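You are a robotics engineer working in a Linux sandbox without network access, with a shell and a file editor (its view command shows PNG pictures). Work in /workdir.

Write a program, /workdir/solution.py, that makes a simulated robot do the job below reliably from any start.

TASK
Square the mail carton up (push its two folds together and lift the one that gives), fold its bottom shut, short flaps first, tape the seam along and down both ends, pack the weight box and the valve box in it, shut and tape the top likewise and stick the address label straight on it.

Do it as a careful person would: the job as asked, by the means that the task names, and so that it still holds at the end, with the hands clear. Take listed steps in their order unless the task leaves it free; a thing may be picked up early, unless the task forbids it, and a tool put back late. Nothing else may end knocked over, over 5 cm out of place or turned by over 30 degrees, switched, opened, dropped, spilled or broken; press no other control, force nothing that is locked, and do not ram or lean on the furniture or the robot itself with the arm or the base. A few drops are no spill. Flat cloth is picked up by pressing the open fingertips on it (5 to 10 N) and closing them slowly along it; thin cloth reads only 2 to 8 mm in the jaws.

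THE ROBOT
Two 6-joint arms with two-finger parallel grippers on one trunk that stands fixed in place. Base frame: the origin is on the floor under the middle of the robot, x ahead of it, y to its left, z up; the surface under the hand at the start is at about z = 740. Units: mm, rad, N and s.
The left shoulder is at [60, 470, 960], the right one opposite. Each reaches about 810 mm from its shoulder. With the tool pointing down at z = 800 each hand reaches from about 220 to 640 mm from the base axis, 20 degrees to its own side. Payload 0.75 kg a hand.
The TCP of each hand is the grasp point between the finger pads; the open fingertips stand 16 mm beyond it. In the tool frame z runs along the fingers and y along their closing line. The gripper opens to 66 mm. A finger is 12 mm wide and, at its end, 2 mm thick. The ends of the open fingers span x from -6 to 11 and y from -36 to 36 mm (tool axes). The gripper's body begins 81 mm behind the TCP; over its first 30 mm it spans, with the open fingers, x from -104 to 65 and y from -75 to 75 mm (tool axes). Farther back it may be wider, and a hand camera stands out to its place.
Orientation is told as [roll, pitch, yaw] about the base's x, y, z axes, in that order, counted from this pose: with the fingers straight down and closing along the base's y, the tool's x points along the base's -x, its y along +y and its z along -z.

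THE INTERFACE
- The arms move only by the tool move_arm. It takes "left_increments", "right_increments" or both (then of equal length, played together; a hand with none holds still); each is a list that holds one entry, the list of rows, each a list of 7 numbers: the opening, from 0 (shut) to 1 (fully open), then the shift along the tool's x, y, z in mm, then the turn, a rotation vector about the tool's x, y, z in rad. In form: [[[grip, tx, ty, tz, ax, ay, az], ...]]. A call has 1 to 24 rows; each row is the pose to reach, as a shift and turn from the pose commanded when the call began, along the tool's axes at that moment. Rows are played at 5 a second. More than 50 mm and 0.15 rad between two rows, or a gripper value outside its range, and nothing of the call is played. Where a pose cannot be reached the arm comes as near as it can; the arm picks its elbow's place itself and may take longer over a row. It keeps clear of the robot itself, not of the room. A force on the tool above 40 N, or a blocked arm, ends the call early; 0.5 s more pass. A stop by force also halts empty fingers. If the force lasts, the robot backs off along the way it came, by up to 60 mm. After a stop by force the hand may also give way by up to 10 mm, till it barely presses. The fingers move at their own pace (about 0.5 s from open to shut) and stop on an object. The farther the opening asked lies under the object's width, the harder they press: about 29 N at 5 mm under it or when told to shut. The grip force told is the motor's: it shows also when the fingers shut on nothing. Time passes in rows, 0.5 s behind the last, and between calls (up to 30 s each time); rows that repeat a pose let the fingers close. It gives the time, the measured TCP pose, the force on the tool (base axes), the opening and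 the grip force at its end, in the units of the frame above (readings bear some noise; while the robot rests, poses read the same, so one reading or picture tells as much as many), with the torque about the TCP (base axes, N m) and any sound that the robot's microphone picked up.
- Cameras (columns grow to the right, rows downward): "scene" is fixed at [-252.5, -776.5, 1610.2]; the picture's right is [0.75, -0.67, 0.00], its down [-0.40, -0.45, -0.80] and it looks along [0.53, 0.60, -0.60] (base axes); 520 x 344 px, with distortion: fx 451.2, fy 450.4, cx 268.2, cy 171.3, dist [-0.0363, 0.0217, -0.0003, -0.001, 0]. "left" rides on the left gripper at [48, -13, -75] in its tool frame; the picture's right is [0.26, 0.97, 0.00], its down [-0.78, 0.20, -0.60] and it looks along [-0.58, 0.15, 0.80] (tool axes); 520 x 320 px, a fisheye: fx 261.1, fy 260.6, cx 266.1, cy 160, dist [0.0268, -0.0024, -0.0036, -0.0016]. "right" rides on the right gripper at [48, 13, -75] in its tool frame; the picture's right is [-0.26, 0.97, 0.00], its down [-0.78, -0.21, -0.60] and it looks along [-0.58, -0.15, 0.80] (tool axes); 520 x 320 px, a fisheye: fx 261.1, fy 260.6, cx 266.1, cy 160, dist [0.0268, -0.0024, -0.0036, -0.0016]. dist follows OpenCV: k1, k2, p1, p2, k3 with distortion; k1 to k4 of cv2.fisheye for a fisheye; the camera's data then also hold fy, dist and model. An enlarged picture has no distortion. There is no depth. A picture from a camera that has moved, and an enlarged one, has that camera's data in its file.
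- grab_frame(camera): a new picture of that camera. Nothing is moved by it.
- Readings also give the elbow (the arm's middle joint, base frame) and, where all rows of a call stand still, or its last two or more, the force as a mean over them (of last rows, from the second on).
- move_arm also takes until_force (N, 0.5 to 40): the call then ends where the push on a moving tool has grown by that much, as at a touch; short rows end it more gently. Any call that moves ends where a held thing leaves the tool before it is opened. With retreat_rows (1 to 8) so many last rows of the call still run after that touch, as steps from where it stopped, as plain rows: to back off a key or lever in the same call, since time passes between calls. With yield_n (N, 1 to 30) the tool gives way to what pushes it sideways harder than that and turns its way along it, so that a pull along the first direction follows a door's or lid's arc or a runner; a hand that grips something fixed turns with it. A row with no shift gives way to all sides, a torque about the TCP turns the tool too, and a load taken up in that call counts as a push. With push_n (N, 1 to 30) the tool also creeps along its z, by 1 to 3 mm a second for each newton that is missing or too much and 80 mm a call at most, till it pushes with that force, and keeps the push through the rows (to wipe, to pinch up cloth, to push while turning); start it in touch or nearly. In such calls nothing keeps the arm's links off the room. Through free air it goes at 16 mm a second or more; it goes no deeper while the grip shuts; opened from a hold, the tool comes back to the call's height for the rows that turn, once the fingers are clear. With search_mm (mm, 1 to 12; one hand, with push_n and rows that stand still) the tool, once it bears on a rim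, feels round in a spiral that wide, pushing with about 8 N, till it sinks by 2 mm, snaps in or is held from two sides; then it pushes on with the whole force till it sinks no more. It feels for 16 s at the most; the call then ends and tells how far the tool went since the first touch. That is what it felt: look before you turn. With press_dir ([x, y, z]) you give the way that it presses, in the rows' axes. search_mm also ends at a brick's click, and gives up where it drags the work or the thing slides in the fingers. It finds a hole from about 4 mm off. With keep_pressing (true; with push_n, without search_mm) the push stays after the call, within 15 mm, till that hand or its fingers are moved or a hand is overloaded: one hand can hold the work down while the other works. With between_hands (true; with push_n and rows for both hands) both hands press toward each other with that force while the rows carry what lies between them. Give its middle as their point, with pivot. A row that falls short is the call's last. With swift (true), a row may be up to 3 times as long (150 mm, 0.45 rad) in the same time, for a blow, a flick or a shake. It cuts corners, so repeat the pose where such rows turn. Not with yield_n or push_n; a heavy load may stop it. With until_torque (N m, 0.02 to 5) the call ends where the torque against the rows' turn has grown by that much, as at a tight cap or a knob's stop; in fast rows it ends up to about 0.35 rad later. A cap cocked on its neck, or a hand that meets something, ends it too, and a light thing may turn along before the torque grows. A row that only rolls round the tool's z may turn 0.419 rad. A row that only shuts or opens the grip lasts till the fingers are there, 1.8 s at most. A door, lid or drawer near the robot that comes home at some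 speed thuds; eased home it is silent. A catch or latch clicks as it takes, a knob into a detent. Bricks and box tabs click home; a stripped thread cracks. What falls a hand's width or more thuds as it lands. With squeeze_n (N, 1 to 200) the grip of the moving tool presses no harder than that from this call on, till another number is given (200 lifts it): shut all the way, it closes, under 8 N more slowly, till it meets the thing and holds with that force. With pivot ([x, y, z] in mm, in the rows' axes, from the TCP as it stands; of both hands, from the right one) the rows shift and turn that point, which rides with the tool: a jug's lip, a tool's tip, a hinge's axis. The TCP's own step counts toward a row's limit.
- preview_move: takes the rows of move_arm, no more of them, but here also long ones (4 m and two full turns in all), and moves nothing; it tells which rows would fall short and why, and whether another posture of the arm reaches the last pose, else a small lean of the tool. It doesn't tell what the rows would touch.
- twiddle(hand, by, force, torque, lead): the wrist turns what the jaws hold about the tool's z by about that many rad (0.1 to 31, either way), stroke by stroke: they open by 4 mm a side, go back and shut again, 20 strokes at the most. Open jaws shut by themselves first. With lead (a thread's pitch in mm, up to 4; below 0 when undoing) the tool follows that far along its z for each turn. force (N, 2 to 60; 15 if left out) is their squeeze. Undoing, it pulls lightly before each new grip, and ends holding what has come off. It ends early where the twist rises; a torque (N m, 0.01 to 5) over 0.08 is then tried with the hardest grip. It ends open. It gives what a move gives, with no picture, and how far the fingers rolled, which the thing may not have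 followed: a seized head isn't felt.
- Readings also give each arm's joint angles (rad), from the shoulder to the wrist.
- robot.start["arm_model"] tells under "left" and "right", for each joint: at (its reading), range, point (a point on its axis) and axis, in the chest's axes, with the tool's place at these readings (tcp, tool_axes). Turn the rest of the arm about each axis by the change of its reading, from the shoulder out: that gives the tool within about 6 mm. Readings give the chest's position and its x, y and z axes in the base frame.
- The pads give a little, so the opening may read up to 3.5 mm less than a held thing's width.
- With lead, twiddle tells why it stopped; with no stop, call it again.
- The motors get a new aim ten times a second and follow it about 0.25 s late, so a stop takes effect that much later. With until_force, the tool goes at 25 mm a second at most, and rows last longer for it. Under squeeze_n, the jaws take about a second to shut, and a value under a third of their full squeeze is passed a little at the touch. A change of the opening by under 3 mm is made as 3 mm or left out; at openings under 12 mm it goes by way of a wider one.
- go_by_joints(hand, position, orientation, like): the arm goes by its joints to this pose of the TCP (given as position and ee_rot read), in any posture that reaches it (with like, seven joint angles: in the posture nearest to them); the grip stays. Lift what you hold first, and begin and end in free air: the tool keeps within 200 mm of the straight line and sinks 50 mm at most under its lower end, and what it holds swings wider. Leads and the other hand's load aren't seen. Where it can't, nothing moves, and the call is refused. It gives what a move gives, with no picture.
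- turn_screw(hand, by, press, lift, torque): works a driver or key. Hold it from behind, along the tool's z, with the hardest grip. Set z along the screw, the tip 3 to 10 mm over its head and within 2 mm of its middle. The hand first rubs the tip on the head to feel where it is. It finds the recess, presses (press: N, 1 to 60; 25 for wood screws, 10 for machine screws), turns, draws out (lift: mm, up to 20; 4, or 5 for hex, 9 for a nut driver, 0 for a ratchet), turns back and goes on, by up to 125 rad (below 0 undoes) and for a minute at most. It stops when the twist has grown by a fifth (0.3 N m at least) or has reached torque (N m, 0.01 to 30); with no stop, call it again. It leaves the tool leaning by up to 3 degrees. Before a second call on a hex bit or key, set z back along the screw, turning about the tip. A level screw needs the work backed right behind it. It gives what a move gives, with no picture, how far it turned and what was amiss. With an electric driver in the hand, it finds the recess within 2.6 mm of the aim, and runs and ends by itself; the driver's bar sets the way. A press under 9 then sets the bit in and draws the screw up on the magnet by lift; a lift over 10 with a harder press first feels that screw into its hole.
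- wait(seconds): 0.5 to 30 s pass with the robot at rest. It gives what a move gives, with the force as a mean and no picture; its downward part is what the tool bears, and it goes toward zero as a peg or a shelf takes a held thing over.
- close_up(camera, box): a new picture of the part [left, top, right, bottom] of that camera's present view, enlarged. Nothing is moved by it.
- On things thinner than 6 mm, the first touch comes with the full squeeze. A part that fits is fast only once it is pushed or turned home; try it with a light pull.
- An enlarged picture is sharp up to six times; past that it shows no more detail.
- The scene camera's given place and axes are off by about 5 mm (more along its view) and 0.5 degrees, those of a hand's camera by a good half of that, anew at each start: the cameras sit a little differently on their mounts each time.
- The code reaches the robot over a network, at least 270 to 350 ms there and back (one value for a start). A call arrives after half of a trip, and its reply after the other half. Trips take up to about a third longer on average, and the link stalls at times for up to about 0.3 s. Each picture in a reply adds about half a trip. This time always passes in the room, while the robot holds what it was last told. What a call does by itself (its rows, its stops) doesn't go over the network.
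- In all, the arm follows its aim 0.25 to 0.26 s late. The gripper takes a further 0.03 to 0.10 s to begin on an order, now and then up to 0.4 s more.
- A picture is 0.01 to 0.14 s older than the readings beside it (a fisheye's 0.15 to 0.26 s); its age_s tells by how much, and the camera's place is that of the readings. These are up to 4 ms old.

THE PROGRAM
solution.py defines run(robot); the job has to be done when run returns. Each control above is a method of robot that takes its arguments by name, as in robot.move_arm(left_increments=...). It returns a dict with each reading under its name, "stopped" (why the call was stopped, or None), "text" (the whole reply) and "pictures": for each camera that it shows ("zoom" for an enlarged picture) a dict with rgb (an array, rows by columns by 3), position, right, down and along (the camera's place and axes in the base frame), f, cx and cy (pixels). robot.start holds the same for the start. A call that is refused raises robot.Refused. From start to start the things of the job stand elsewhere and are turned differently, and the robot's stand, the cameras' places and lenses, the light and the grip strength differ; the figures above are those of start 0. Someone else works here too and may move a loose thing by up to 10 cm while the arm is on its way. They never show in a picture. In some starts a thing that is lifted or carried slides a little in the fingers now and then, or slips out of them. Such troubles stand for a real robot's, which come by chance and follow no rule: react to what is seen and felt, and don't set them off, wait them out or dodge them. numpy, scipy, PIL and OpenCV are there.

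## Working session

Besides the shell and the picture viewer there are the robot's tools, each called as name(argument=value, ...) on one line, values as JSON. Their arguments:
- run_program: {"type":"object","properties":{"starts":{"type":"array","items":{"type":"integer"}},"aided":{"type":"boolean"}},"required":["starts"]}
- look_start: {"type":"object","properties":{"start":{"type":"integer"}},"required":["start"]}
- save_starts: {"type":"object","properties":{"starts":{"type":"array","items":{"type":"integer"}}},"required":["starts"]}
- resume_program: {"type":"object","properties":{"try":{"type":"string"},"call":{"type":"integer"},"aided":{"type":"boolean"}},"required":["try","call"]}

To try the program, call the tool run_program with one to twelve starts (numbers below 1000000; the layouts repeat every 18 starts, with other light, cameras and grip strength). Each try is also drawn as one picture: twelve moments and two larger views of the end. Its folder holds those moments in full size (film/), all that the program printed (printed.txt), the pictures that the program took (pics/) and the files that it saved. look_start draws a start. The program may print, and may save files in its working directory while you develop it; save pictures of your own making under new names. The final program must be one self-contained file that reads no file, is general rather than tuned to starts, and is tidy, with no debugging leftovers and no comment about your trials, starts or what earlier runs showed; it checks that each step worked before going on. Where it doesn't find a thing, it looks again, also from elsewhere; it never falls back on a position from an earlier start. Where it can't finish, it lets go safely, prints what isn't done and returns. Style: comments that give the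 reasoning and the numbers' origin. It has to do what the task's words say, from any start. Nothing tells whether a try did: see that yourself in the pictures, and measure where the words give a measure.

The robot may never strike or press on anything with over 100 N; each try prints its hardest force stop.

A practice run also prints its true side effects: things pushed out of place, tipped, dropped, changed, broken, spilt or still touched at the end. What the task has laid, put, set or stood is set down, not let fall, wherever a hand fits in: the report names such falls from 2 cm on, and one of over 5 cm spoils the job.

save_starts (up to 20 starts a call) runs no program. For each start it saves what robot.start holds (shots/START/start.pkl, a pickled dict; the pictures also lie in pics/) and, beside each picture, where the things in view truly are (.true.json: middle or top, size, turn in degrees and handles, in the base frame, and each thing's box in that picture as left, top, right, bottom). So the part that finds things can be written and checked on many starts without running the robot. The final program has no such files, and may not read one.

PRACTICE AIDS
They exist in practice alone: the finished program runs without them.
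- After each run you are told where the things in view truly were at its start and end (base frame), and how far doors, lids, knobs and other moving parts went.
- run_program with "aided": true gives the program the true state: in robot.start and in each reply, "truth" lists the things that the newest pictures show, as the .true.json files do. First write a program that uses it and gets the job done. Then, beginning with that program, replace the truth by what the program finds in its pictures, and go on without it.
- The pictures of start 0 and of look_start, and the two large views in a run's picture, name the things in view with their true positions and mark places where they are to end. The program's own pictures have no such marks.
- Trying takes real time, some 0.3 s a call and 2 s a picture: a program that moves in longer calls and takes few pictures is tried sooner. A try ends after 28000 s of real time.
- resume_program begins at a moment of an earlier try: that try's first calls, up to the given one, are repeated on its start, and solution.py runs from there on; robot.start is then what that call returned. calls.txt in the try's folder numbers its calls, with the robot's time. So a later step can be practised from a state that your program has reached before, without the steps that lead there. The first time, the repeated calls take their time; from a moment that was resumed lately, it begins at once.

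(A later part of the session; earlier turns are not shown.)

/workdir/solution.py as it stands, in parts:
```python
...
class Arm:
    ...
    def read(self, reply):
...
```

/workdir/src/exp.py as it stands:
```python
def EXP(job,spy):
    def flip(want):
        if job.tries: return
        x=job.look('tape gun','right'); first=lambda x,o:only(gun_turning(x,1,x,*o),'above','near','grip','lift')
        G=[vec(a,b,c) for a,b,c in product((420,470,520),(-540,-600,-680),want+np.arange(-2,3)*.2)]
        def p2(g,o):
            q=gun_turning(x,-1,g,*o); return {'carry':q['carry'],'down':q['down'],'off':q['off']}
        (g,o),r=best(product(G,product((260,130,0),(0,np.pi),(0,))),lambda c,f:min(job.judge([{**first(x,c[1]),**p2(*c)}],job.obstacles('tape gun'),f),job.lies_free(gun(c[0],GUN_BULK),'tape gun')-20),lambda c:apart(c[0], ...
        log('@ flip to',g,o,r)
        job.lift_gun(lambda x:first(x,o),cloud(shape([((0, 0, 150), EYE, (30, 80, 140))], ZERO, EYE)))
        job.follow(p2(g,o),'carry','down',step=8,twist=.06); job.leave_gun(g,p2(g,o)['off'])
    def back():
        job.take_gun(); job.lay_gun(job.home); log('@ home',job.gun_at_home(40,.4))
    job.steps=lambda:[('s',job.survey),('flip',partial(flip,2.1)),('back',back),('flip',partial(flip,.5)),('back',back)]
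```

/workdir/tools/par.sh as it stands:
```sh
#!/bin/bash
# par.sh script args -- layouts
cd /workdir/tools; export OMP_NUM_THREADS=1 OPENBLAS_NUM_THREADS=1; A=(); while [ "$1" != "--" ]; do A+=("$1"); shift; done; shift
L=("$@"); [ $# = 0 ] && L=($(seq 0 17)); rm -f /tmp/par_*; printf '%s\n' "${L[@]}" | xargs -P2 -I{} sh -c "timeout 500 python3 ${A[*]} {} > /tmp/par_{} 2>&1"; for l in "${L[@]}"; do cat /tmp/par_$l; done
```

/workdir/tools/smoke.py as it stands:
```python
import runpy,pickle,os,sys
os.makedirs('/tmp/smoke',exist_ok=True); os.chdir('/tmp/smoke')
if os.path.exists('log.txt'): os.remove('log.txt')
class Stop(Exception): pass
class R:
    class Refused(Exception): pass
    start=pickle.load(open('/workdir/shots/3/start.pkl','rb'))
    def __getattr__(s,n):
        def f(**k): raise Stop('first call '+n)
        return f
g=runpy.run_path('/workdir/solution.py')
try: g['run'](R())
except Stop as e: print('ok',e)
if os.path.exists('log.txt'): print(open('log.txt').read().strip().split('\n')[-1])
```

```bash
cd /workdir && ls && ls runs | tail -5 && for s in 76 72 79; do echo "--- $s"; grep -E "^@|=====|Trouble|Not done" runs/092_start$s/log.txt | cut -c1-160 | head -40; done
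```

```text
cal
cal.pkl
exp.py
lib0.py
lib1.py
pics
runs
shots
solution.py
src
src_083
start0
steps.py
t.py
tools
091_start76
091_start79
092_start72
092_start76
092_start79
--- 76
===== 0 s cpu 0
@ cal err [ 0.6 -1.9 -0.2] err [ 0.3 -1.4 -0.5] err [ 0.6 -1.8  0.4] err [-0.3 -1.3  0.4] err [ 0.6 -2.1 -0. ]
===== 1 flip cpu 8
@ look tape gun [464 -508 10] err [-0.3 -1.8 0.2] n249 w0.00 s0.5 |
@ flip to [ 470.  -600.     2.1] (130, 0, 0) 20.0
@ look tape gun [464 -508 10] err [-0.3 -2.4 -0. ] n282 w0.00 s0.5 |
@ look tape gun [465 -508 10] err [1. -2. 0.1] n280 w0.00 s0.5 |
===== 2 back cpu 10
@ look tape gun [498 -575 99] err [6.6 3.4 -21.1] n19 w0.01 s2.0 |
@ look tape gun [488 -579 119] err [-3.8 -1.3 -0.9] n43 w0.00 s1.3 |
@ look tape gun [491 -582 124] err [1.5 -1.9 3.7] n36 w0.08 s0.9 |
@ TROUBLE the tape gun is not to be seen ['take_gun:397', 'look:-59'] 
@ look tape gun [484 -583 118] err [-4.7 -1.6 -1.2] n75 w0.00 s1.1 |
@ look tape gun [489 -582 120] err [1.4 0.4 1.2] n45 w0.05 s1.2 |
@ look tape gun [485 -582 120] err [-1.6 1.2 1. ] n65 w0.05 s0.6 |
@ look tape gun [455 -522 -1] err [-0.8 -1.7 -0.2] n217 w0.00 s0.5 |
@ look tape gun [455 -522 -1] err [-1.3 -1.7 -0.3] n235 w0.00 s0.3 |
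@ look tape gun [454 -522 -1] err [-1.6 -2.1 -0.1] n263 w0.00 s0.2 |
@ look tape gun [467 -508 10] err [-0.3 -1.3 -0.1] n223 w0.00 s0.5 |
@ home True
===== 3 flip cpu 15
@ look tape gun [467 -509 10] err [0.4 -1.8 -0.4] n235 w0.00 s0.5 |
@ flip to [ 470.  -540.     0.5] (130, 0, 0) 20.0
@ look tape gun [468 -509 10] err [0.5 -2.1 -0.5] n272 w0.00 s0.5 |
@ look tape gun [467 -509 10] err [-0.1 -1.9 -0.3] n279 w0.00 s0.5 |
===== 4 back cpu 16
@ look tape gun [494 -555 28] err [-1.2 -0. -1.3] n111 w0.00 s0.7 |
@ look tape gun [492 -551 30] err [-1.9 4.1 1.7] n51 w0.01 s1.3 |
@ look tape gun [495 -552 29] err [3.2 -0.2 1.2] n59 w0.11 s0.7 |
@ look tape gun [454 -521 0] err [-0.3 -2.1 -0.3] n254 w0.00 s0.5 |
@ look tape gun [453 -522 -1] err [-0.8 -2.7 -1. ] n235 w0.00 s0.3 |
@ look tape gun [452 -522 -1] err [-1.6 -2.9 -0.8] n285 w0.00 s0.2 |
@ look tape gun [467 -508 10] err [-0.6 -1.3 0.7] n232 w0.00 s0.5 |
@ home True
===== END
--- 72
===== 0 s cpu 0
@ cal err [-4.6 -6.3 -0.8] err [-2.7 -5.6 -0.7] err [-3.2 -3.8  0.3] err [-3.6 -6.1 -0. ] err [-5.5 -6.4  0.2]
===== 1 flip cpu 8
@ look tape gun [450 -506 24] err [-6.9 -6.2 0.3] n342 w0.00 s0.5 |
@ flip to [ 520.  -540.     2.1] (260, 0, 0) 20.0
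@ look tape gun [451 -506 24] err [-6.5 -6.4 0. ] n349 w0.00 s0.6 |
@ look tape gun [451 -506 24] err [-5.5 -5.6 0.2] n343 w0.00 s0.5 |
===== 2 back cpu 9
@ look tape gun [537 -519 119] err [-9.6 -6.7 -0.6] n96 w0.00 s1.0 |
@ look tape gun [536 -519 121] err [-9.2 -4.7 0.7] n88 w0.00 s0.8 |
@ look tape gun [535 -517 122] err [-9.4 -1.7 1.6] n87 w0.04 s0.8 |
@ look tape gun [447 -527 23] err [-7.2 -6.2 -0. ] n335 w0.00 s0.5 |
@ look tape gun [448 -528 22] err [-5.5 -6.5 -0.6] n343 w0.00 s0.3 |
@ look tape gun [449 -528 22] err [-5. -7.2 -0.7] n377 w0.02 s0.2 |
@ look tape gun [453 -507 24] err [-7.6 -5.9 -0.2] n341 w0.00 s0.5 |
@ home True
===== 3 flip cpu 13
@ look tape gun [453 -507 24] err [-7.6 -5.6 -0.3] n349 w0.00 s0.5 |
@ flip to [ 470.  -540.     0.5] (130, 0, 0) 20.0
@ look tape gun [454 -507 23] err [-6.7 -5.9 -0.7] n369 w0.00 s0.6 |
@ look tape gun [454 -506 24] err [-6.6 -5.1 -0.3] n369 w0.01 s0.4 |
===== 4 back cpu 14
@ look tape gun [490 -558 27] err [-9.5 -4.6 -1.6] n201 w0.02 s0.6 |
@ look tape gun [491 -555 29] err [-4.6 -4.8 0.8] n108 w0.04 s1.0 |
@ look tape gun [494 -555 29] err [-1. -6. 0.8] n94 w0.04 s0.7 |
@ look tape gun [455 -526 22] err [-7.4 -6.6 -0.5] n335 w0.00 s0.5 |
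@ look tape gun [456 -526 21] err [-5.9 -7. -0.9] n343 w0.00 s0.4 |
@ look tape gun [457 -527 21] err [-5.1 -7.5 -1.2] n382 w0.02 s0.2 |
@ look tape gun [451 -505 23] err [-6.9 -6.6 0.4] n341 w0.00 s0.5 |
@ home True
===== END
--- 79
===== 0 s cpu 0
@ cal err [-2.3 -0.6 -0. ] err [-2.6  0.2 -0.2] err [-2.4 -0.2 -0.3] err [-3.  -0.5 -0.5] err [-3.  -0.2  0.1]
===== 1 flip cpu 8
@ look tape gun [416 -547 23] err [-3.3 -0.6 -0. ] n288 w0.00 s0.5 |
@ flip to [ 470.  -600.     2.3] (260, 0, 0) 20.0
@ look tape gun [416 -547 23] err [-3.4 -1.1 -0.2] n257 w0.00 s0.5 |
@ look tape gun [415 -547 23] err [-4. -1.2 -0. ] n250 w0.00 s0.4 |
@ TROUBLE an arm was stopped on its way ['follow:31', 'move:-1312', 'play:-1350', 'go_on:-1344'] 
===== 2 back cpu 11
@ look tape gun [515 -531 20] err [-8.8 -0.8 -1.7] n125 w0.02 s0.8 |
@ look tape gun [519 -527 22] err [-2.9 0.2 0.3] n133 w0.01 s1.0 |
@ look tape gun [520 -524 22] err [0.2 2. 1.2] n111 w0.01 s0.7 |
@ look tape gun [413 -560 -1] err [-3.1 -1.3 0.4] n341 w0.00 s0.5 |
@ look tape gun [412 -561 -1] err [-3.5 -1.8 0. ] n245 w0.00 s0.3 |
@ look tape gun [413 -561 -1] err [-3. -2.1 0.3] n252 w0.00 s0.2 |
@ look tape gun [415 -547 23] err [-2.8 -1.3 -0.1] n303 w0.00 s0.5 |
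@ home True
===== 3 flip cpu 15
@ look tape gun [415 -547 23] err [-2.7 -1.3 -0.1] n296 w0.00 s0.5 |
@ flip to [ 470.  -540.     0.5] (260, 0, 0) 20.0
@ look tape gun [415 -548 23] err [-2.9 -2.1 -0.3] n253 w0.00 s0.5 |
@ look tape gun [416 -547 23] err [-2.1 -1.1 -0.3] n262 w0.00 s0.4 |
===== 4 back cpu 16
@ look tape gun [485 -558 28] err [-4.5 0.9 -1.5] n180 w0.00 s0.6 |
@ look tape gun [487 -558 29] err [-1.4 -1.2 1. ] n116 w0.01 s0.9 |
@ look tape gun [488 -557 29] err [0.5 0.3 1. ] n87 w0.01 s0.7 |
@ look tape gun [415 -560 0] err [-3.1 -1. -0.4] n346 w0.00 s0.5 |
@ look tape gun [414 -560 -1] err [-3.8 -1.3 -0.8] n242 w0.00 s0.3 |
@ look tape gun [415 -561 -1] err [-3.2 -1.6 -0.6] n236 w0.00 s0.2 |
@ look tape gun [417 -545 23] err [-2.9 -0.5 -0.2] n290 w0.00 s0.5 |
@ home True
===== END
```

```bash
cd /workdir && cat tools/mk.py && cat tools/dd.sh && wc -l src/*.py
```

```text
#!/usr/bin/env python3
"""mk.py final | mk.py [upto=N] [from=TRY:STEP] [hook] : builds solution.py"""
import sys,glob,pickle,base64,zlib,os
src=[open(f).read() for f in sorted(glob.glob('/workdir/src/[1-7]_*.py'))]; main=''.join(src)
a=dict(x.split('=') if '=' in x else (x,1) for x in sys.argv[1:])
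if 'final' not in a:
    res=None
    if 'from' in a:
        t,s=a['from'].split(':'); d=glob.glob(f'/workdir/runs/{t}*')[0]; raw=pickle.load(open(d+'/marks.pkl','rb'))[int(s)]; res=base64.b64encode(zlib.compress(raw)).decode()
        print(d.split('/')[-1],'call',pickle.loads(raw)[2])
    main+=open('/workdir/src/dev.py').read()+f"JOBLINE={''.join(src[:6]).count(chr(10))}; DEVLINE={main.count(chr(10))+1}; UPTO={a.get('upto')}; RESUME={res!r}\n"
    main+=open('/workdir/src/hook.py').read() if os.path.exists('/workdir/src/hook.py') else ''
    if 'exp' in a: main+=open('/workdir/src/exp.py').read()
open('/workdir/solution.py','w').write(main)
cd /workdir; bash tools/par.sh dry2.py 17 -- ${@:-0 1 2 3 4 5 6 7 8 9 10 11 12 13 14 15 16 17} > /tmp/dry.txt 2>&1
grep -o "^L *[0-9]*\|[a-z]:[a-zT ]*=[-0-9]*@[a-z_]*\|TROUBLE.*\|Error.*\|eye[^]]*\]\|gun\[[^]]*\]\|U>[^ ]*" /tmp/dry.txt | tr '\n' ' ' | sed 's/L /\nL/g' | tr -s ' '
   361 src/1_core.py
   306 src/2_see.py
   142 src/3_things.py
   424 src/4_paths.py
   164 src/5_plan.py
   216 src/6_look.py
   684 src/7_job.py
    83 src/dev.py
    14 src/exp.py
    60 src/hook.py
  2454 total
```

```bash
cd /workdir && python3 tools/mk.py && python3 tools/smoke.py 2>&1 | tail -8 && (timeout 560 bash tools/dd.sh 0 3 7 13 | sed 's/eye[^]]*\] //g')
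```

```text
Trouble: first call move_arm.
Trouble: first call move_arm.
Trouble: first call move_arm.
Trouble: first call move_arm.
Trouble: first call move_arm.
===== END

L0 gun[-100 -40] gun[-20 -60] U>420,-193,28 gun[0 0] 
L3 r:slack=4@close_in gun[0 0] r:slack=6@tape U>420,-193,28 gun[0 0] r:slack=6@tape 
L7 r:slack=2@handle gun[ 0 -20] r:slack=4@tape U>420,-193,28 gun[0 0] 
L13 l:label=4@take_box l:plat=-4@take_box gun[20 -80] gun[ 20 -100] r:slack=6@tape U>400,-207,25 gun[ 20 -160] gun[20 -60] U>370,-179,16 gun[ 20 -180] gun[0 0] 
```

```bash
cd /workdir && cat src/7_job.py
```

```text
# ---------------------------------------------------------------------------- the job

# Only along a narrow band does the left arm reach the flaps and the right one the far end wall.
BAND = vec(405, -205, np.radians(27))
STATIONS = [vec(x, y, np.radians(yaw)) for x, y, yaw in product(range(370, 451, 10), range(-235, -140, 7),
                                                                range(16, 35, 3))]
LABEL_PLACES = (-42, 42)      # the middles of the two flaps, across the carton
TRIES = 5         # of each step
SQUEEZE = 14      # N on a box, which is light card


def apart(a, b):
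    return np.linalg.norm(a[:2] - b[:2]) + 200 * abs(a[2] - b[2])


def only(path, *legs):
    return {leg: path[leg] for leg in legs}


class Job(Looker):
    def __init__(self, robot):
        super().__init__(robot)
        self.home = None          # where the tape gun was first taken from
        self.packed = []
        self.passes = {BOTTOM_UP: 0, UPRIGHT: 0}      # of the tape gun, over each seam
        self.skew = 0             # how far the left hand is turned on the label

    def follow(self, path, *legs, **options):
        for leg in legs:
            self.move(path[leg], **options)

    def arrived(self, within, what, *names):
        for name in names or SIDE:
            check(np.linalg.norm(self.arms[name].p - self.arms[name].aim.p) < within, what)

    def rest(self, *names):
        for name in names or SIDE:
            self.travel(name, REST[name], 0 if name in self.loads else 1)

    def close_in(self, name, plan, *hands):
        """Takes hands to the 'near' leg of the path plan(x), and gives that path as seen from there."""
        path = plan(self.x[name])
        self.approach(path)
        self.glance(name, *hands)
        self.follow(path, 'near')
        self.settle(*hands)
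        path = plan(self.glance(name, *hands))
        self.mark(*hands)
        return path

    def let_go(self, name):
        del self.loads[name]
        self.arms[name].tip = TIP

    def lies_free(self, body, *but):
        """The room round a thing put down as `body`; it may not reach over the table's edge."""
        points = cloud(body)
        return min(self.clearance(points, self.obstacles(*but)), on_plan(self.table, points).min() + AMPLE)

    # ------------------------------------------------------------------------ the boxes

    def take_box(self, name, hand_name, plan):
        """Takes a box by the first legs of the path plan(x), and gives that path."""
        arm, path = self.arms[hand_name], self.close_in(name, plan, hand_name)
        self.follow(path, 'near', 'grip', step=6)
        self.arrived(9, f'a finger landed on the {name}', hand_name)
        self.move({hand_name: arm.aim._replace(grip=0)}, hold=6, squeeze_n=SQUEEZE)
        self.loads[hand_name] = Load(name, (cloud(self.things.pop(name)) - arm.p) @ arm.R, arm.aim)
        self.follow(path, 'lift', step=6)
        self.holds(name, hand_name)
        return path

    def holds(self, name, hand_name):
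        check(-7 < self.arms[hand_name].gap - BOXES[name][1][1] < 6, f'the {name} is not in the hand')

    def set_down(self, name, hand_name, path):
        self.holds(name, hand_name)
        self.follow(path, 'down', step=4)
        self.trail = {}
        self.let_go(hand_name)
        self.move({hand_name: self.arms[hand_name].aim._replace(grip=1)}, hold=2)
        self.follow(path, 'off')

    def route(self, name, places, cost):
        """The best way for the left hand to take a box to one of the places: plan(x), goal and room."""
        x, obstacles = self.x[name], self.obstacles(name)
        costs = {tuple(p): cost(p) for p in places if self.lies_free(box(name, p), name) > 12}
        goals = [vec(*p) for p in sorted(costs, key=costs.get)[:24]]

        def way(grasp, floor=-np.inf):
            room = self.judge([only(carrying(name, x, x, grasp), 'above', 'grip')], obstacles, floor)
            aim = box_aim(name, x, grasp._replace(lean=0), TABLE, 0)
            load = (cloud(box(name, x)) - aim.p) @ aim.R
            # A box that is held off its middle hangs down, so it can only be drawn along the table.
            ways = product(goals, (0, -40, 50, 100, 150), (10, 55, 100) if abs(grasp.shift) < 20 else (10,))
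            return best(ways, lambda w, low: self.judge([carrying(name, x, w[0], grasp, *w[1:])], obstacles, low, load),
                        lambda w: costs[tuple(w[0])] + abs(w[1]) / 60 + w[2] / 12, floor, min(room, 12))

        grasps = [Grasp(*g) for g in product((0, 15, -15, 30, -30, 45, -45), (0.15, 0.4, -0.15, -0.4), (0, np.pi),
                                             (0, 0.25, -0.25, 0.45, -0.45))]
        grasp, room = best(grasps, lambda grasp, floor: way(grasp, floor)[1],
                           lambda g: 0.1 * abs(g.shift) + 5 * abs(g.pitch - 0.15) + 16 * abs(g.lean), ample=12)
        goal, back, up = way(grasp)[0]
        return partial(carrying, name, goal=goal, grasp=grasp, back=back, up=up), goal, room

    def carry(self, name, plan, goal, room):
        check(room > -9, f'there is no way to take the {name}')
        path = self.take_box(name, 'left', plan)
        self.follow(path, 'carry', step=14, twist=0.08)
        self.set_down(name, 'left', path)
        self.place(name, goal)

    def clear_boxes(self):
        """The boxes lie where the left hand has to work, so they are put beyond the feeder."""
        left = max(self.x['label'][1] + 110, 200)
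        places = [vec(x, left + y, yaw) for x, y, yaw in product((270, 300, 365, 430, 490), range(20, 250, 45),
                                                                 (0, np.pi / 2))]

        def cost(name, p):
            """The first box goes farthest, which leaves the way open for the second."""
            body = box(name, p)
            tight = max(AMPLE - self.lies_free(body, name), 55 - distance(cloud(body), self.obstacles(name)), 0)
            return (abs(p[0] - 340) + p[1] * (3 - 2 * len(waiting))) / 40 + tight / 3

        for name in BOXES if self.tries else ():
            self.look(name, 'left')
        while waiting := [name for name in BOXES if self.x[name][1] < left]:
            routes = {name: self.route(name, places, partial(cost, name)) for name in waiting}
            name = max(waiting, key=lambda name: min(routes[name][2], 8) - self.x[name][0] / 100)
            self.carry(name, *routes[name])

    def pack(self, name):
        if not (self.tries and self.lies_inside(name)):
            self.put_inside(name)
            check(self.lies_inside(name), f'the {name} is not in the carton')
        self.things.pop(name, None)
        self.packed.append(name)

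    def put_inside(self, name):
        """The left hand cannot reach down into the carton, so it hands each box on by way of the table."""
        carton = Place(self.x['carton'], UPRIGHT)
        base = TABLE + CARD + sum(BOXES[other][1][2] for other in self.packed)

        def plan(x):
            return packing(name, x, carton, base)

        def room(x, floor=-np.inf):
            # With its elbow bent by less than 0.7, the arm may be too weak to lift the weight box.
            q = self.right.joints(plan(x)['grip']['right'][0])
            value = -99 if q is None else 60 * (q[2] - CRANK - 0.75)
            return min(value, self.judge([only(plan(x), 'above', 'grip', 'lift')], self.obstacles(name), floor))

        self.rest('right')
        if room(self.look(name, 'left')) < 8:
            places = [vec(x, y, yaw) for x, y, yaw in product(range(270, 400, 15), range(0, 100, 15), (0, 0.5, 1))]
            self.carry(name, *self.route(name, places, lambda p: -min(room(p, 0), self.lies_free(box(name, p), name))))
        self.rest('left')
        carton = Place(self.look('carton', 'right', stay=('left',)), UPRIGHT)
        path = self.take_box(name, 'right', plan)
        self.follow(path, 'carry', step=12)
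        self.holds(name, 'right')
        self.settle('right')
        self.glance('carton', *SIDE)
        self.follow(path, 'lower', step=12)
        self.settle('right')
        self.set_down(name, 'right', path)

    # ------------------------------------------------------------------------ moving the carton

    def work(self, stage, x):
        """The paths that a stage of the job takes with the carton at x."""
        carton = Place(x, UPRIGHT if 'top' in stage else BOTTOM_UP)
        paths = [turning(x, x, (int('top' in stage),) * 2)]
        if 'short' in stage:
            paths += [folding_short(carton)] + [spreading(carton)] * ('top' in stage)
        if 'seal' in stage:
            paths += [taping(carton), folding_long(carton, -30 if 'top' in stage else -3)]
        return paths

    def landing(self, goal, height):
        """The carton's pose once it stands at the goal; if it was turned, its upper flaps are yet unfolded."""
        return np.r_[goal, 0, self.x['carton'][4:] if height == self.height else np.zeros(3)]

    def station(self, stage, plan):
        """Where the stage has the most room, together with the path plan(goal) that leads there."""
        obstacles, height = self.obstacles('carton', 'tape gun'), UPRIGHT if 'top' in stage else BOTTOM_UP

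        def room(goal, floor):
            ends, path = np.array([Place(goal, 0).at(0, y, 0) for y in (-LONG, LONG)]), plan(goal)
            value = on_plan(self.table, ends).min() - 10
            if value > floor:
                value = min(value, self.judge(self.work(stage, goal) + [only(path, 'turn', 'off')], obstacles, floor))
            if value > floor:
                value = min(value, self.clearance(swept(path, standing(self.landing(goal, height), height)), obstacles))
            return value

        return best(STATIONS, room, lambda goal: apart(goal, BAND) / 30)

    def handle(self, plan, goal, height):
        """Moves the carton between both hands along the path plan(x), to stand at the goal."""
        path, end = plan(self.x['carton']), self.landing(goal, height)
        room = self.room_for([path], swept(path, standing(end, height)))
        if room(self.things['tape gun'], -np.inf) < min(6, self.judge([path], None)):
            self.take_gun()
            self.lay_gun(self.gun_place(room))
        path = self.close_in('carton', plan, *SIDE)
        self.follow(path, 'near', 'press', step=5)
        for leg, step in (('lift', 8), ('turn', 16), ('down', 6)):
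            span = np.linalg.norm(self.left.point() - self.right.point())
            check(-9 < span - 2 * END < 20, 'the carton is not between the hands')
            self.follow(path, leg, step=step)
        self.trail = {}
        self.height = height
        self.place('carton', end)
        self.follow(path, 'off', step=10)

    def bring(self, stage):
        """Looks at the carton and, if the stage is short of room there, shifts it to a better place."""
        x = self.look('carton', *SIDE)
        room = self.judge(self.work(stage, x), self.obstacles('carton', 'tape gun'))
        if room < 10:
            turned = (int(self.height == UPRIGHT),) * 2
            goal, better = self.station(stage, lambda goal: turning(x, goal, turned))
            if better > room + 4:
                self.handle(lambda x: turning(x, goal, turned), goal, self.height)
                x = self.look('carton', *SIDE)
        return Place(x, self.height)

    def squaring_room(self, x, shift, lean, obstacles, floor):
        """The room to square the carton up at x and to take it between the hands afterwards."""
        after = vec(*Place(x, 0).at(0, -shift, 0)[:2], x[2], np.pi / 2)
        paths = [squaring(x, shift, lean), only(standing_up(after, after), 'above', 'near', 'lift')]
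        room = min(self.clearance(cloud(solid(lying(pose), x[2])), obstacles) for pose in (x, after))
        return min(room, self.judge(paths, obstacles, floor)) if room > floor else room

    def lay_out(self):
        """Drags the flat carton, if need be, to where both hands have room at its folds."""
        x = self.look('carton', *SIDE) if self.tries else self.x['carton']
        if x[3] > 0.7:            # too far open to be pressed flat
            return
        fixed, bulk = self.obstacles('carton', 'tape gun'), self.things['tape gun']

        def room(option, floor, obstacles=fixed):
            goal, shift, lean, near = option
            ends = np.array([Place(goal, 0).at(0, y, 0) for y in (140, -310)])
            value = min(on_plan(self.table, ends).min() - 30, self.squaring_room(goal, shift, lean, obstacles, floor))
            if goal is not x and value > floor:
                passing = self.clearance(cloud(solid(flat((x + goal) / 2), (x + goal)[2] / 2)), obstacles)
                value = min(value, passing + 6, self.judge([dragging(x, goal, near)], obstacles, floor - 10) + 10)
            if obstacles is fixed and value > max(floor, 10):     # the gun can be set aside, at a price
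                value = min(value, max(10, room(option, 10, bulk)))
            return value

        goals = [vec(*p, x[3]) for p in product(range(350, 460, 25), range(-200, 0, 22), np.arange(-1, 4) * 0.12)]
        options = [*product([x], (20, 60, 100), (0.3, 0.4), [0]), *product(goals, (20, 60), (0.3, 0.4), (0, 70, 105))]
        option, free = best(options, room, lambda o: (o[0] is not x) * 5 + o[3] / 100 + 20 * o[2] + apart(o[0], x) / 60)
        goal, shift, lean, near = option
        if room(option, 0, bulk) < min(8, free - 2):
            self.take_gun()
            self.lay_gun(self.gun_place(lambda bulk, floor: room(option, floor, bulk)))
        if goal is not x:
            path = self.close_in('carton', lambda x: dragging(x, goal, near), *SIDE)
            self.trail = {}
            self.follow(path, 'near', 'press', 'drag', step=8, twist=0.03)
            self.place('carton', goal)
            self.follow(path, 'off')
            x = self.look('carton', *SIDE)
            check(self.squaring_room(x, shift, lean, self.obstacles('carton'), 0) > 3, 'the carton did not slide along')

    def span_error(self, angle):
        """How much farther apart the fingertips are than the folds of a carton opened by that angle."""
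        tips = [self.arms[name].point(FOLD_TIPS[name]) for name in SIDE]
        return np.linalg.norm(tips[0] - tips[1]) - np.hypot(237 + 167 * np.cos(angle), 167 * np.sin(angle))

    def square_up(self):
        if self.tries:
            self.lay_out()
        x, obstacles = self.x['carton'], self.obstacles('carton')
        if x[3] > 1.48:
            return
        option = best(product(range(0, 121, 20), (0.3, 0.4, 0.5)),
                      lambda o, floor: self.squaring_room(x, *o, obstacles, floor),
                      lambda o: abs(o[0] - 20) / 40 + 20 * o[1])[0]
        self.follow(self.close_in('carton', lambda x: squaring(x, *option), *SIDE), 'near', 'back up', step=4)
        x = self.x['carton']
        # The fold is only 7 mm high. Where the right fingertip passes over it, it tries again lower.
        for lower in np.arange(0, 7, 2) + (0, -2, 1, -3, 2)[self.tries]:
< truncated lines 289-389 >
...alg.norm(o[0] - self.home) / 50 - o[1] / 100 + 9 * abs(o[3]), ample=12)
        check(free > -6, 'there is no way to take the tape gun')
        path = self.lift_gun(lambda x: gun_turning(x, self.gun_side, *option), hanging)
        self.x['tape gun'] = option[0]
        self.follow(path, 'carry', 'down', step=8, twist=0.06)
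        self.leave_gun(option[0], path['off'])

    def take_gun(self):
        x = self.look('tape gun', 'right')
        if self.gun_side < 0 or self.judge([gun_lifting(x, self.gun_skew(x))], None) <= -6:
            self.turn_gun()
            x = self.look('tape gun', 'right')
            check(self.gun_side > 0, 'the tape gun lies on its wrong side')
        self.lift_gun(partial(gun_lifting, skew=self.gun_skew(x)), cloud(moved(GUN_BULK, *gun_in_hand(GUN_HELD))))

    def holds_gun(self):
        check(17 < self.right.gap < 30, 'the tape gun is not in the hand')

    def lay_gun(self, x):
        """Its nose meets the table first, and it pivots back in the jaws as the hand comes upright."""
        x = x + (0, 0, self.gun_skew(x))
        path = gun_lifting(x)
        down, end = {'down': {'right': path['lift']['right'][::-1]}}, path['grip']['right'][0]
        self.approach(down)
        self.follow(down, 'down', step=8, twist=0.06)
        with suppress(Trouble):       # if it has sunk in the jaws, it lies on the table before the hand is down
            self.move({'right': end._replace(p=end.p + 3 * UP, grip=0)}, step=5, squeeze_n=SQUEEZE)
        self.leave_gun(x, path['above'])

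    def leave_gun(self, x, leg):
        self.let_go('right')
        self.gun_side = 1
        self.place('tape gun', x)
        self.move({'right': self.right.aim._replace(grip=0.9)}, hold=3)
        self.move(leg, step=15)

    def gun_place(self, room_beside):
        """The place nearest to the gun's own that leaves room; room_beside(shape, floor) tells how much."""
        def room(x, floor):
            bulk = gun(x, GUN_BULK)
            value = self.lies_free(bulk, 'tape gun') - 6
            if value > floor:
                value = min(value, self.judge([gun_lifting(x, self.gun_skew(x))], self.obstacles('tape gun'), floor))
            return min(value, room_beside(bulk, floor)) if value > floor else value

        places = [self.home + (x, y, 0) for x, y in product(range(-100, 61, 20), range(-240, 21, 20))]
        return best(places, room, lambda x: np.linalg.norm(x - self.home) / 25)[0]

    def room_for(self, paths, points):
        """How much room a shape leaves for the paths and for points of the carton."""
        return lambda bulk, floor: min(distance(points, bulk) - 6, self.judge(paths, bulk, floor))

    def gun_held(self):
        """How the gun sits in the jaws, from the red of its handle and hub."""
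        def model(x):
            origin, axes = gun_in_hand(x)
            return [moved(GUN_RED, self.right.point(origin), self.right.R @ axes)]

        views = [self.view(name) for name in SIDE] + [self.close_up(model(GUN_HELD)[0].middle[1], 130)]
        found = fit(views, model, GUN_HELD, vec(0.03, 8, 1, 3))
        check(found.points > 40 and found.wrong < 0.2, 'the tape gun is not to be seen in the hand')
        return found.x

    def aim_gun(self, plan):
        """The path plan(held, tipped) for the gun as it now sits, tipped as far as the arm reaches."""
        held = self.gun_held()
        origin, axes = gun_in_hand(held)
        self.right.tip = origin + axes @ ROLLER
        paths = {tipped: plan(held, tipped) for tipped in (0.9, 0.95, 1.0, 1.05)}
        return paths[best(paths, lambda tipped, floor: self.judge([only(paths[tipped], 'over', 'press')], None, floor),
                          lambda tipped: -20 * tipped, ample=5)[0]]

    def tape(self):
        # Tape takes within 13 mm of the seam. Under its press the roller gives way by some 7 mm
        # towards the robot; further passes go to either side, in case it was off by more.
        x, aside = self.x['carton'], 7 + (0, 6, -7, 11, 0)[self.passes[self.height]]
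        carton = Place((*Place(x, 0).at(aside, 0, 0)[:2], x[2]), self.height)
        plan, along = partial(taping, carton), carton.R[:, 1]
        self.approach(plan(), 'right')
        self.settle('right')
        path = self.aim_gun(plan)
        self.follow(path, 'near')
        self.settle('right')
        self.follow(path, 'up', 'land', step=5)
        check(self.right.gap < 23.8, 'the roller has caught on the edge')      # the jaws read 22 mm unless pried
        self.follow(path, 'start', step=5)
        self.follow(path, 'pin', step=12)
        self.follow(path, 'along', 'over', 'press', step=5)
        # The hand now passes its aim by 2.5 mm, and by a third of what the wall lies farther off than it
        # seemed. The press would then be too light, so most of that is made up for.
        more = np.clip(2 * ((self.right.aim.p - self.right.p) @ along - 2.5), 0, 7)
        self.move({'right': [aim._replace(p=aim.p - more * along) for aim in path['down']['right']]}, step=5)
        self.follow(path, 'cut', step=8)
        self.follow(path, 'off')
        self.passes[self.height] += 1

    def seal(self, end):
        """Folds the long flaps, which the left hand then holds shut, and tapes the seam."""
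        carton = self.bring(end + ' seal')
        path = folding_long(carton, min(90, np.degrees(self.x['carton'][5:].min())) - 3)
        self.fold(path, 'long')
        self.follow(path, 'apart', 'span', 'off', step=8)
        self.place('carton', np.r_[self.x['carton'][:4], (np.pi / 2,) * 3])
        try:
            self.look('carton', 'right', stay=('left',))
            self.take_gun()
            self.tape()
        except Trouble:           # the flaps will spring half open behind the hand that leaves them
            self.place('carton', np.r_[self.x['carton'][:5], 0.8, 0.8])
            raise
        later = self.work('top seal', self.x['carton']) if end == 'bottom' else []
        self.lay_gun(self.gun_place(self.room_for(later[:1], cloud(self.things['carton']))))
        check(self.tape_lies(), 'the tape did not take all along')

    def gun_at_home(self, within, turned):
        off = self.look('tape gun', 'right') - self.home
        return np.linalg.norm(off[:2]) < within and abs(off[2]) < turned

    def return_gun(self):
        if not self.gun_at_home(25, 0.25):
            bulk, x = gun(self.home, GUN_BULK), self.look('carton', *SIDE)
            laying, others = gun_lifting(self.home, self.gun_skew(self.home)), self.obstacles('carton', 'tape gun')

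            def room(goal, floor):
                body = solid(self.model('carton')(np.r_[goal, x[3:]]), goal[2])
                value = min(AMPLE, distance(cloud(bulk), body) - 10)
                for path, obstacles in ((laying, body), (turning(x, goal, (1, 1)), others)):
                    value = min(value, self.judge([path], obstacles, floor)) if value > floor else value
                return value

            if room(x[:3], 0) < 5:
                goal = best(STATIONS, room)[0]
                self.handle(lambda x: turning(x, goal, (1, 1)), goal, UPRIGHT)
                self.rest('left')
            self.take_gun()
            self.lay_gun(self.home)
            check(self.gun_at_home(40, 0.4), 'the tape gun is out of place')

    # ------------------------------------------------------------------------ the label

    def label_room(self, carton, across, skew, floor):
        return self.judge([labelling(carton, across, skew)], self.obstacles('carton'), floor)

    def take_label(self, carton):
        """Peels the label off with the hand turned so that it also reaches one of the flaps."""
        self.rest('right')
        x = self.look('label', 'left')

        def room(option, floor):
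            return min(self.judge([peeling(x, option[1])], self.obstacles('label'), floor),
                       self.label_room(carton, *option, floor))

        self.skew = best(product(LABEL_PLACES, np.arange(-6, 7) * 0.1), room, lambda o: 15 * abs(o[1]))[0][1]
        path = peeling(x, self.skew)
        self.approach(path)
        self.glance('label', 'left')
        self.follow(path, 'near', step=15)
        self.settle('left')
        self.follow(path, 'grip', step=5)
        self.move({'left': self.left.aim._replace(grip=0)}, hold=4, squeeze_n=200)
        self.loads['left'] = Load('label', cloud(label_held(vec(self.skew, 0, 0, 0.25, 0.25))), self.left.aim)
        self.follow(path, 'lift', step=8)

    def label_in_hand(self):
        """The hand's skew on the label and its shift along and across it, as the right camera sees them."""
        self.outlook('right', self.left.point(), 260)
        self.glance('carton', 'right')
        views = [self.views[0], self.close_up(self.left.point(), 120)]
        found = max((fit(views, lambda x: [moved(label_held(x), self.left.p, self.left.R)],
                         vec(self.skew + turned, 0, 0, 0.25, 0.25), vec(0.3, 8, 8, 0.25, 0.25))
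                     for turned in (0, -0.4, 0.4)), key=lambda f: f.points)
        if found.points < 50:
            with suppress(Trouble):       # if it is still on the feeder, the pinch has missed
                self.glance('label')
                self.let_go('left')
            raise Trouble('the label is not to be seen in the hand')
        return found.x[:3]

    def stick_label(self):
        carton = Place(self.look('carton', 'right', stay=('left',)), UPRIGHT)
        if 'left' not in self.loads:
            self.take_label(carton)
        across = best(LABEL_PLACES, lambda across, floor: self.label_room(carton, across, self.skew, floor))[0]
        self.approach(labelling(carton, across, self.skew), 'left')
        self.settle('left')
        path = labelling(carton, across, *self.label_in_hand())
        self.follow(path, 'above', 'lay', step=5)
        self.approach(path, 'right')
        self.follow(path, 'press', step=10)
        self.follow(path, 'half', step=6)
        self.follow(path, 'open', hold=2)
        self.let_go('left')
        self.follow(path, 'out', 'dab', step=7)
        self.follow(path, 'off')

    def check_label(self):
        x = self.look('carton', *SIDE)
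        guesses = [vec(*Place(x, 0).at(across, 0, 0)[:2], x[2] + np.pi / 2) for across in LABEL_PLACES]
        found = find(self.views, partial(label, z=UPRIGHT + FACE + 2), guesses, ANYWHERE)
        check(sure(found) and np.linalg.norm(found.x[:2] - x[:2]) < 65, 'the label is not on the carton')
        check(abs(shortest(found.x[2] - guesses[0][2])) < 0.1, 'the label is askew')

    # ------------------------------------------------------------------------ the whole

    def steps(self):
        return [('find the things', self.survey),
                ('put the boxes aside', self.clear_boxes),
                ('lay the carton out', self.lay_out),
                ('square the carton up', self.square_up),
                ('stand it on end', self.stand_up),
                ('fold the short bottom flaps', partial(self.fold_short, 'bottom')),
                ('shut and tape the bottom', partial(self.seal, 'bottom')),
                ('turn it upright', self.turn_over),
                ('spread the top flaps', self.spread),
                *[('pack the ' + name, partial(self.pack, name)) for name in BOXES],
                ('fold the short top flaps', partial(self.fold_short, 'top')),
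                ('shut and tape the top', partial(self.seal, 'top')),
                ('stick the label on', self.stick_label),
                ('put the tape gun back', self.return_gun),
                ('see that the label sits straight', self.check_label),
                ('take the hands away', self.rest)]

    def back_out(self, name):
        """Takes a hand back along its fingers, and up, until it is clear."""
        arm = self.arms[name]
        aims = [Aim(arm.p + far * unit(up * UP - arm.R[:, 2]), arm.R, arm.grip)
                for far, up in product((10, 50, 110, 190), (0.4, 1.5))]
        obstacles, load = self.obstacles(), self.loads[name].points if name in self.loads else None
        aim, room = best(aims, lambda aim, floor: self.rehearse(name, [aim], obstacles, load, floor)[0],
                         lambda aim: np.linalg.norm(aim.p - arm.p) / 30)
        self.move({name: aim}, step=12)

    def put_back(self, name):
        """Lays what a hand holds where it was taken from."""
        load = self.loads[name]
        if load.name == 'tape gun':
            return self.lay_gun(self.x['tape gun'])
        self.travel(name, load.taken._replace(p=load.taken.p + 60 * UP))
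        self.move({name: load.taken}, step=5)
        self.let_go(name)
        self.move({name: load.taken._replace(grip=0.4 if load.name == 'label' else 1)}, hold=2)
        self.back_out(name)

    def notice_slips(self):
        """What the jaws no longer hold lies below the hand."""
        for name, load in list(self.loads.items()):
            arm = self.arms[name]
            if arm.gap < {'label': -1, 'tape gun': 15}.get(load.name, 42):
                self.place(load.name, np.r_[arm.point(load.points.mean(0))[:2], self.x[load.name][2]])
                self.trail = {}
                self.let_go(name)

    def recover(self, keep):
        """Puts down what is held, except the thing to `keep`, and brings both hands to rest.

        Each part of that is tried even if the one before fails.
        """
        going_on = suppress(Exception)
        self.notice_slips()
        with going_on:
            self.retrace()
        for name in ('right', 'left'):
            if name in self.loads and self.arms[name].grip > 0:
                self.let_go(name)
            with going_on:
                self.back_out(name)
        self.notice_slips()
        for name in [name for name, load in self.loads.items() if load.name != keep]:
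            with going_on:
                self.put_back(name)
        self.notice_slips()
        for name in set(self.x) - {*self.packed, *(load.name for load in self.loads.values())}:
            self.place(name, self.x[name])
        with going_on:
            self.rest()

    def attempt(self, step):
        """Whether the step succeeded in one of its tries."""
        for self.tries in range(TRIES):
            try:
                check(all(load.name == 'label' for load in self.loads.values()), 'a hand is not free')
                step()
                return True
            except Exception as trouble:      # whatever it is, the hands must not be left where they are
                print(f'Trouble: {trouble}.')
                self.recover(keep='label' if self.tries < TRIES - 1 else None)
        return False


def run(robot):
    job = Job(robot)
    steps = job.steps()
    for done, (_, step) in enumerate(steps):
        if not job.attempt(step):
            print('Not done:', ', '.join(name for name, _ in steps[done:]) + '.')
            return
```

```bash
cd /workdir && python3 tools/mk.py final && wc solution.py && awk 'length>120{print FILENAME": "FNR": "length}' solution.py; python3 -m pyflakes solution.py 2>&1 | head; python3 -c "import ast;ast.parse(open('solution.py').read())"; sed -n 1,60p solution.py; grep -n -i "start [0-9]\|trial\|debug\|truth\|earlier run\|open(" solution.py
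```

```text
  2297  14850 113944 solution.py
python3.13: No module named pyflakes
"""Squares up, packs, tapes and labels the mail carton with two soft arms.

Units are mm, rad, N and s, in the base frame, unless a name or comment says degrees.
The file has four parts: the arms, the vision, the shapes of the things, and the job.
"""
from collections import namedtuple
from contextlib import suppress
from functools import lru_cache, partial
from itertools import product

import cv2
import numpy as np
from scipy.ndimage import map_coordinates, median_filter
from scipy.spatial import cKDTree
from scipy.spatial.transform import Rotation

TABLE = 740.0
SIDE = {'left': 1, 'right': -1}
ZERO = np.zeros(3)
UP = np.array([0.0, 0.0, 1.0])


class Trouble(Exception):
    """A step did not go as planned."""


def check(ok, what):
    if not ok:
        raise Trouble(what)


def vec(*v):
    return np.array(v, float)


def unit(v):
    return v / np.linalg.norm(v, axis=-1, keepdims=True)


def shortest(angle):
    """The least turn that does the same to a thing that is alike both ways round."""
    return (angle + np.pi / 2) % np.pi - np.pi / 2


def rx(a):
    c, s = np.cos(a), np.sin(a)
    return np.array([[1, 0, 0], [0, c, -s], [0, s, c]])


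def ry(a):
    c, s = np.cos(a), np.sin(a)
    return np.array([[c, 0, s], [0, 1, 0], [-s, 0, c]])


def rz(a):
    c, s = np.cos(a), np.sin(a)
    return np.array([[c, -s, 0], [s, c, 0], [0, 0, 1]])


def turn(v):
```

```bash
cd /workdir && python3 - <<'E'
import ast,re,collections
s=open('solution.py').read(); t=ast.parse(s)
defs=set()
for n in ast.walk(t):
    if isinstance(n,(ast.FunctionDef,ast.ClassDef)): defs.add(n.name)
    if isinstance(n,(ast.Import,ast.ImportFrom)):
        for a in n.names: defs.add(a.asname or a.name)
for n in t.body:
    if isinstance(n,ast.Assign):
        for x in ast.walk(n.targets[0]):
            if isinstance(x,ast.Name): defs.add(x.id)
use=collections.Counter()
for n in ast.walk(t):
    if isinstance(n,ast.Name) and isinstance(n.ctx,ast.Load): use[n.id]+=1
    if isinstance(n,ast.Attribute) and isinstance(n.ctx,ast.Load): use[n.attr]+=1
print([d for d in defs if not use[d]])
E
cp solution.py /workdir/final_093.py; cp -r src src_093
```

```text
['run']
```

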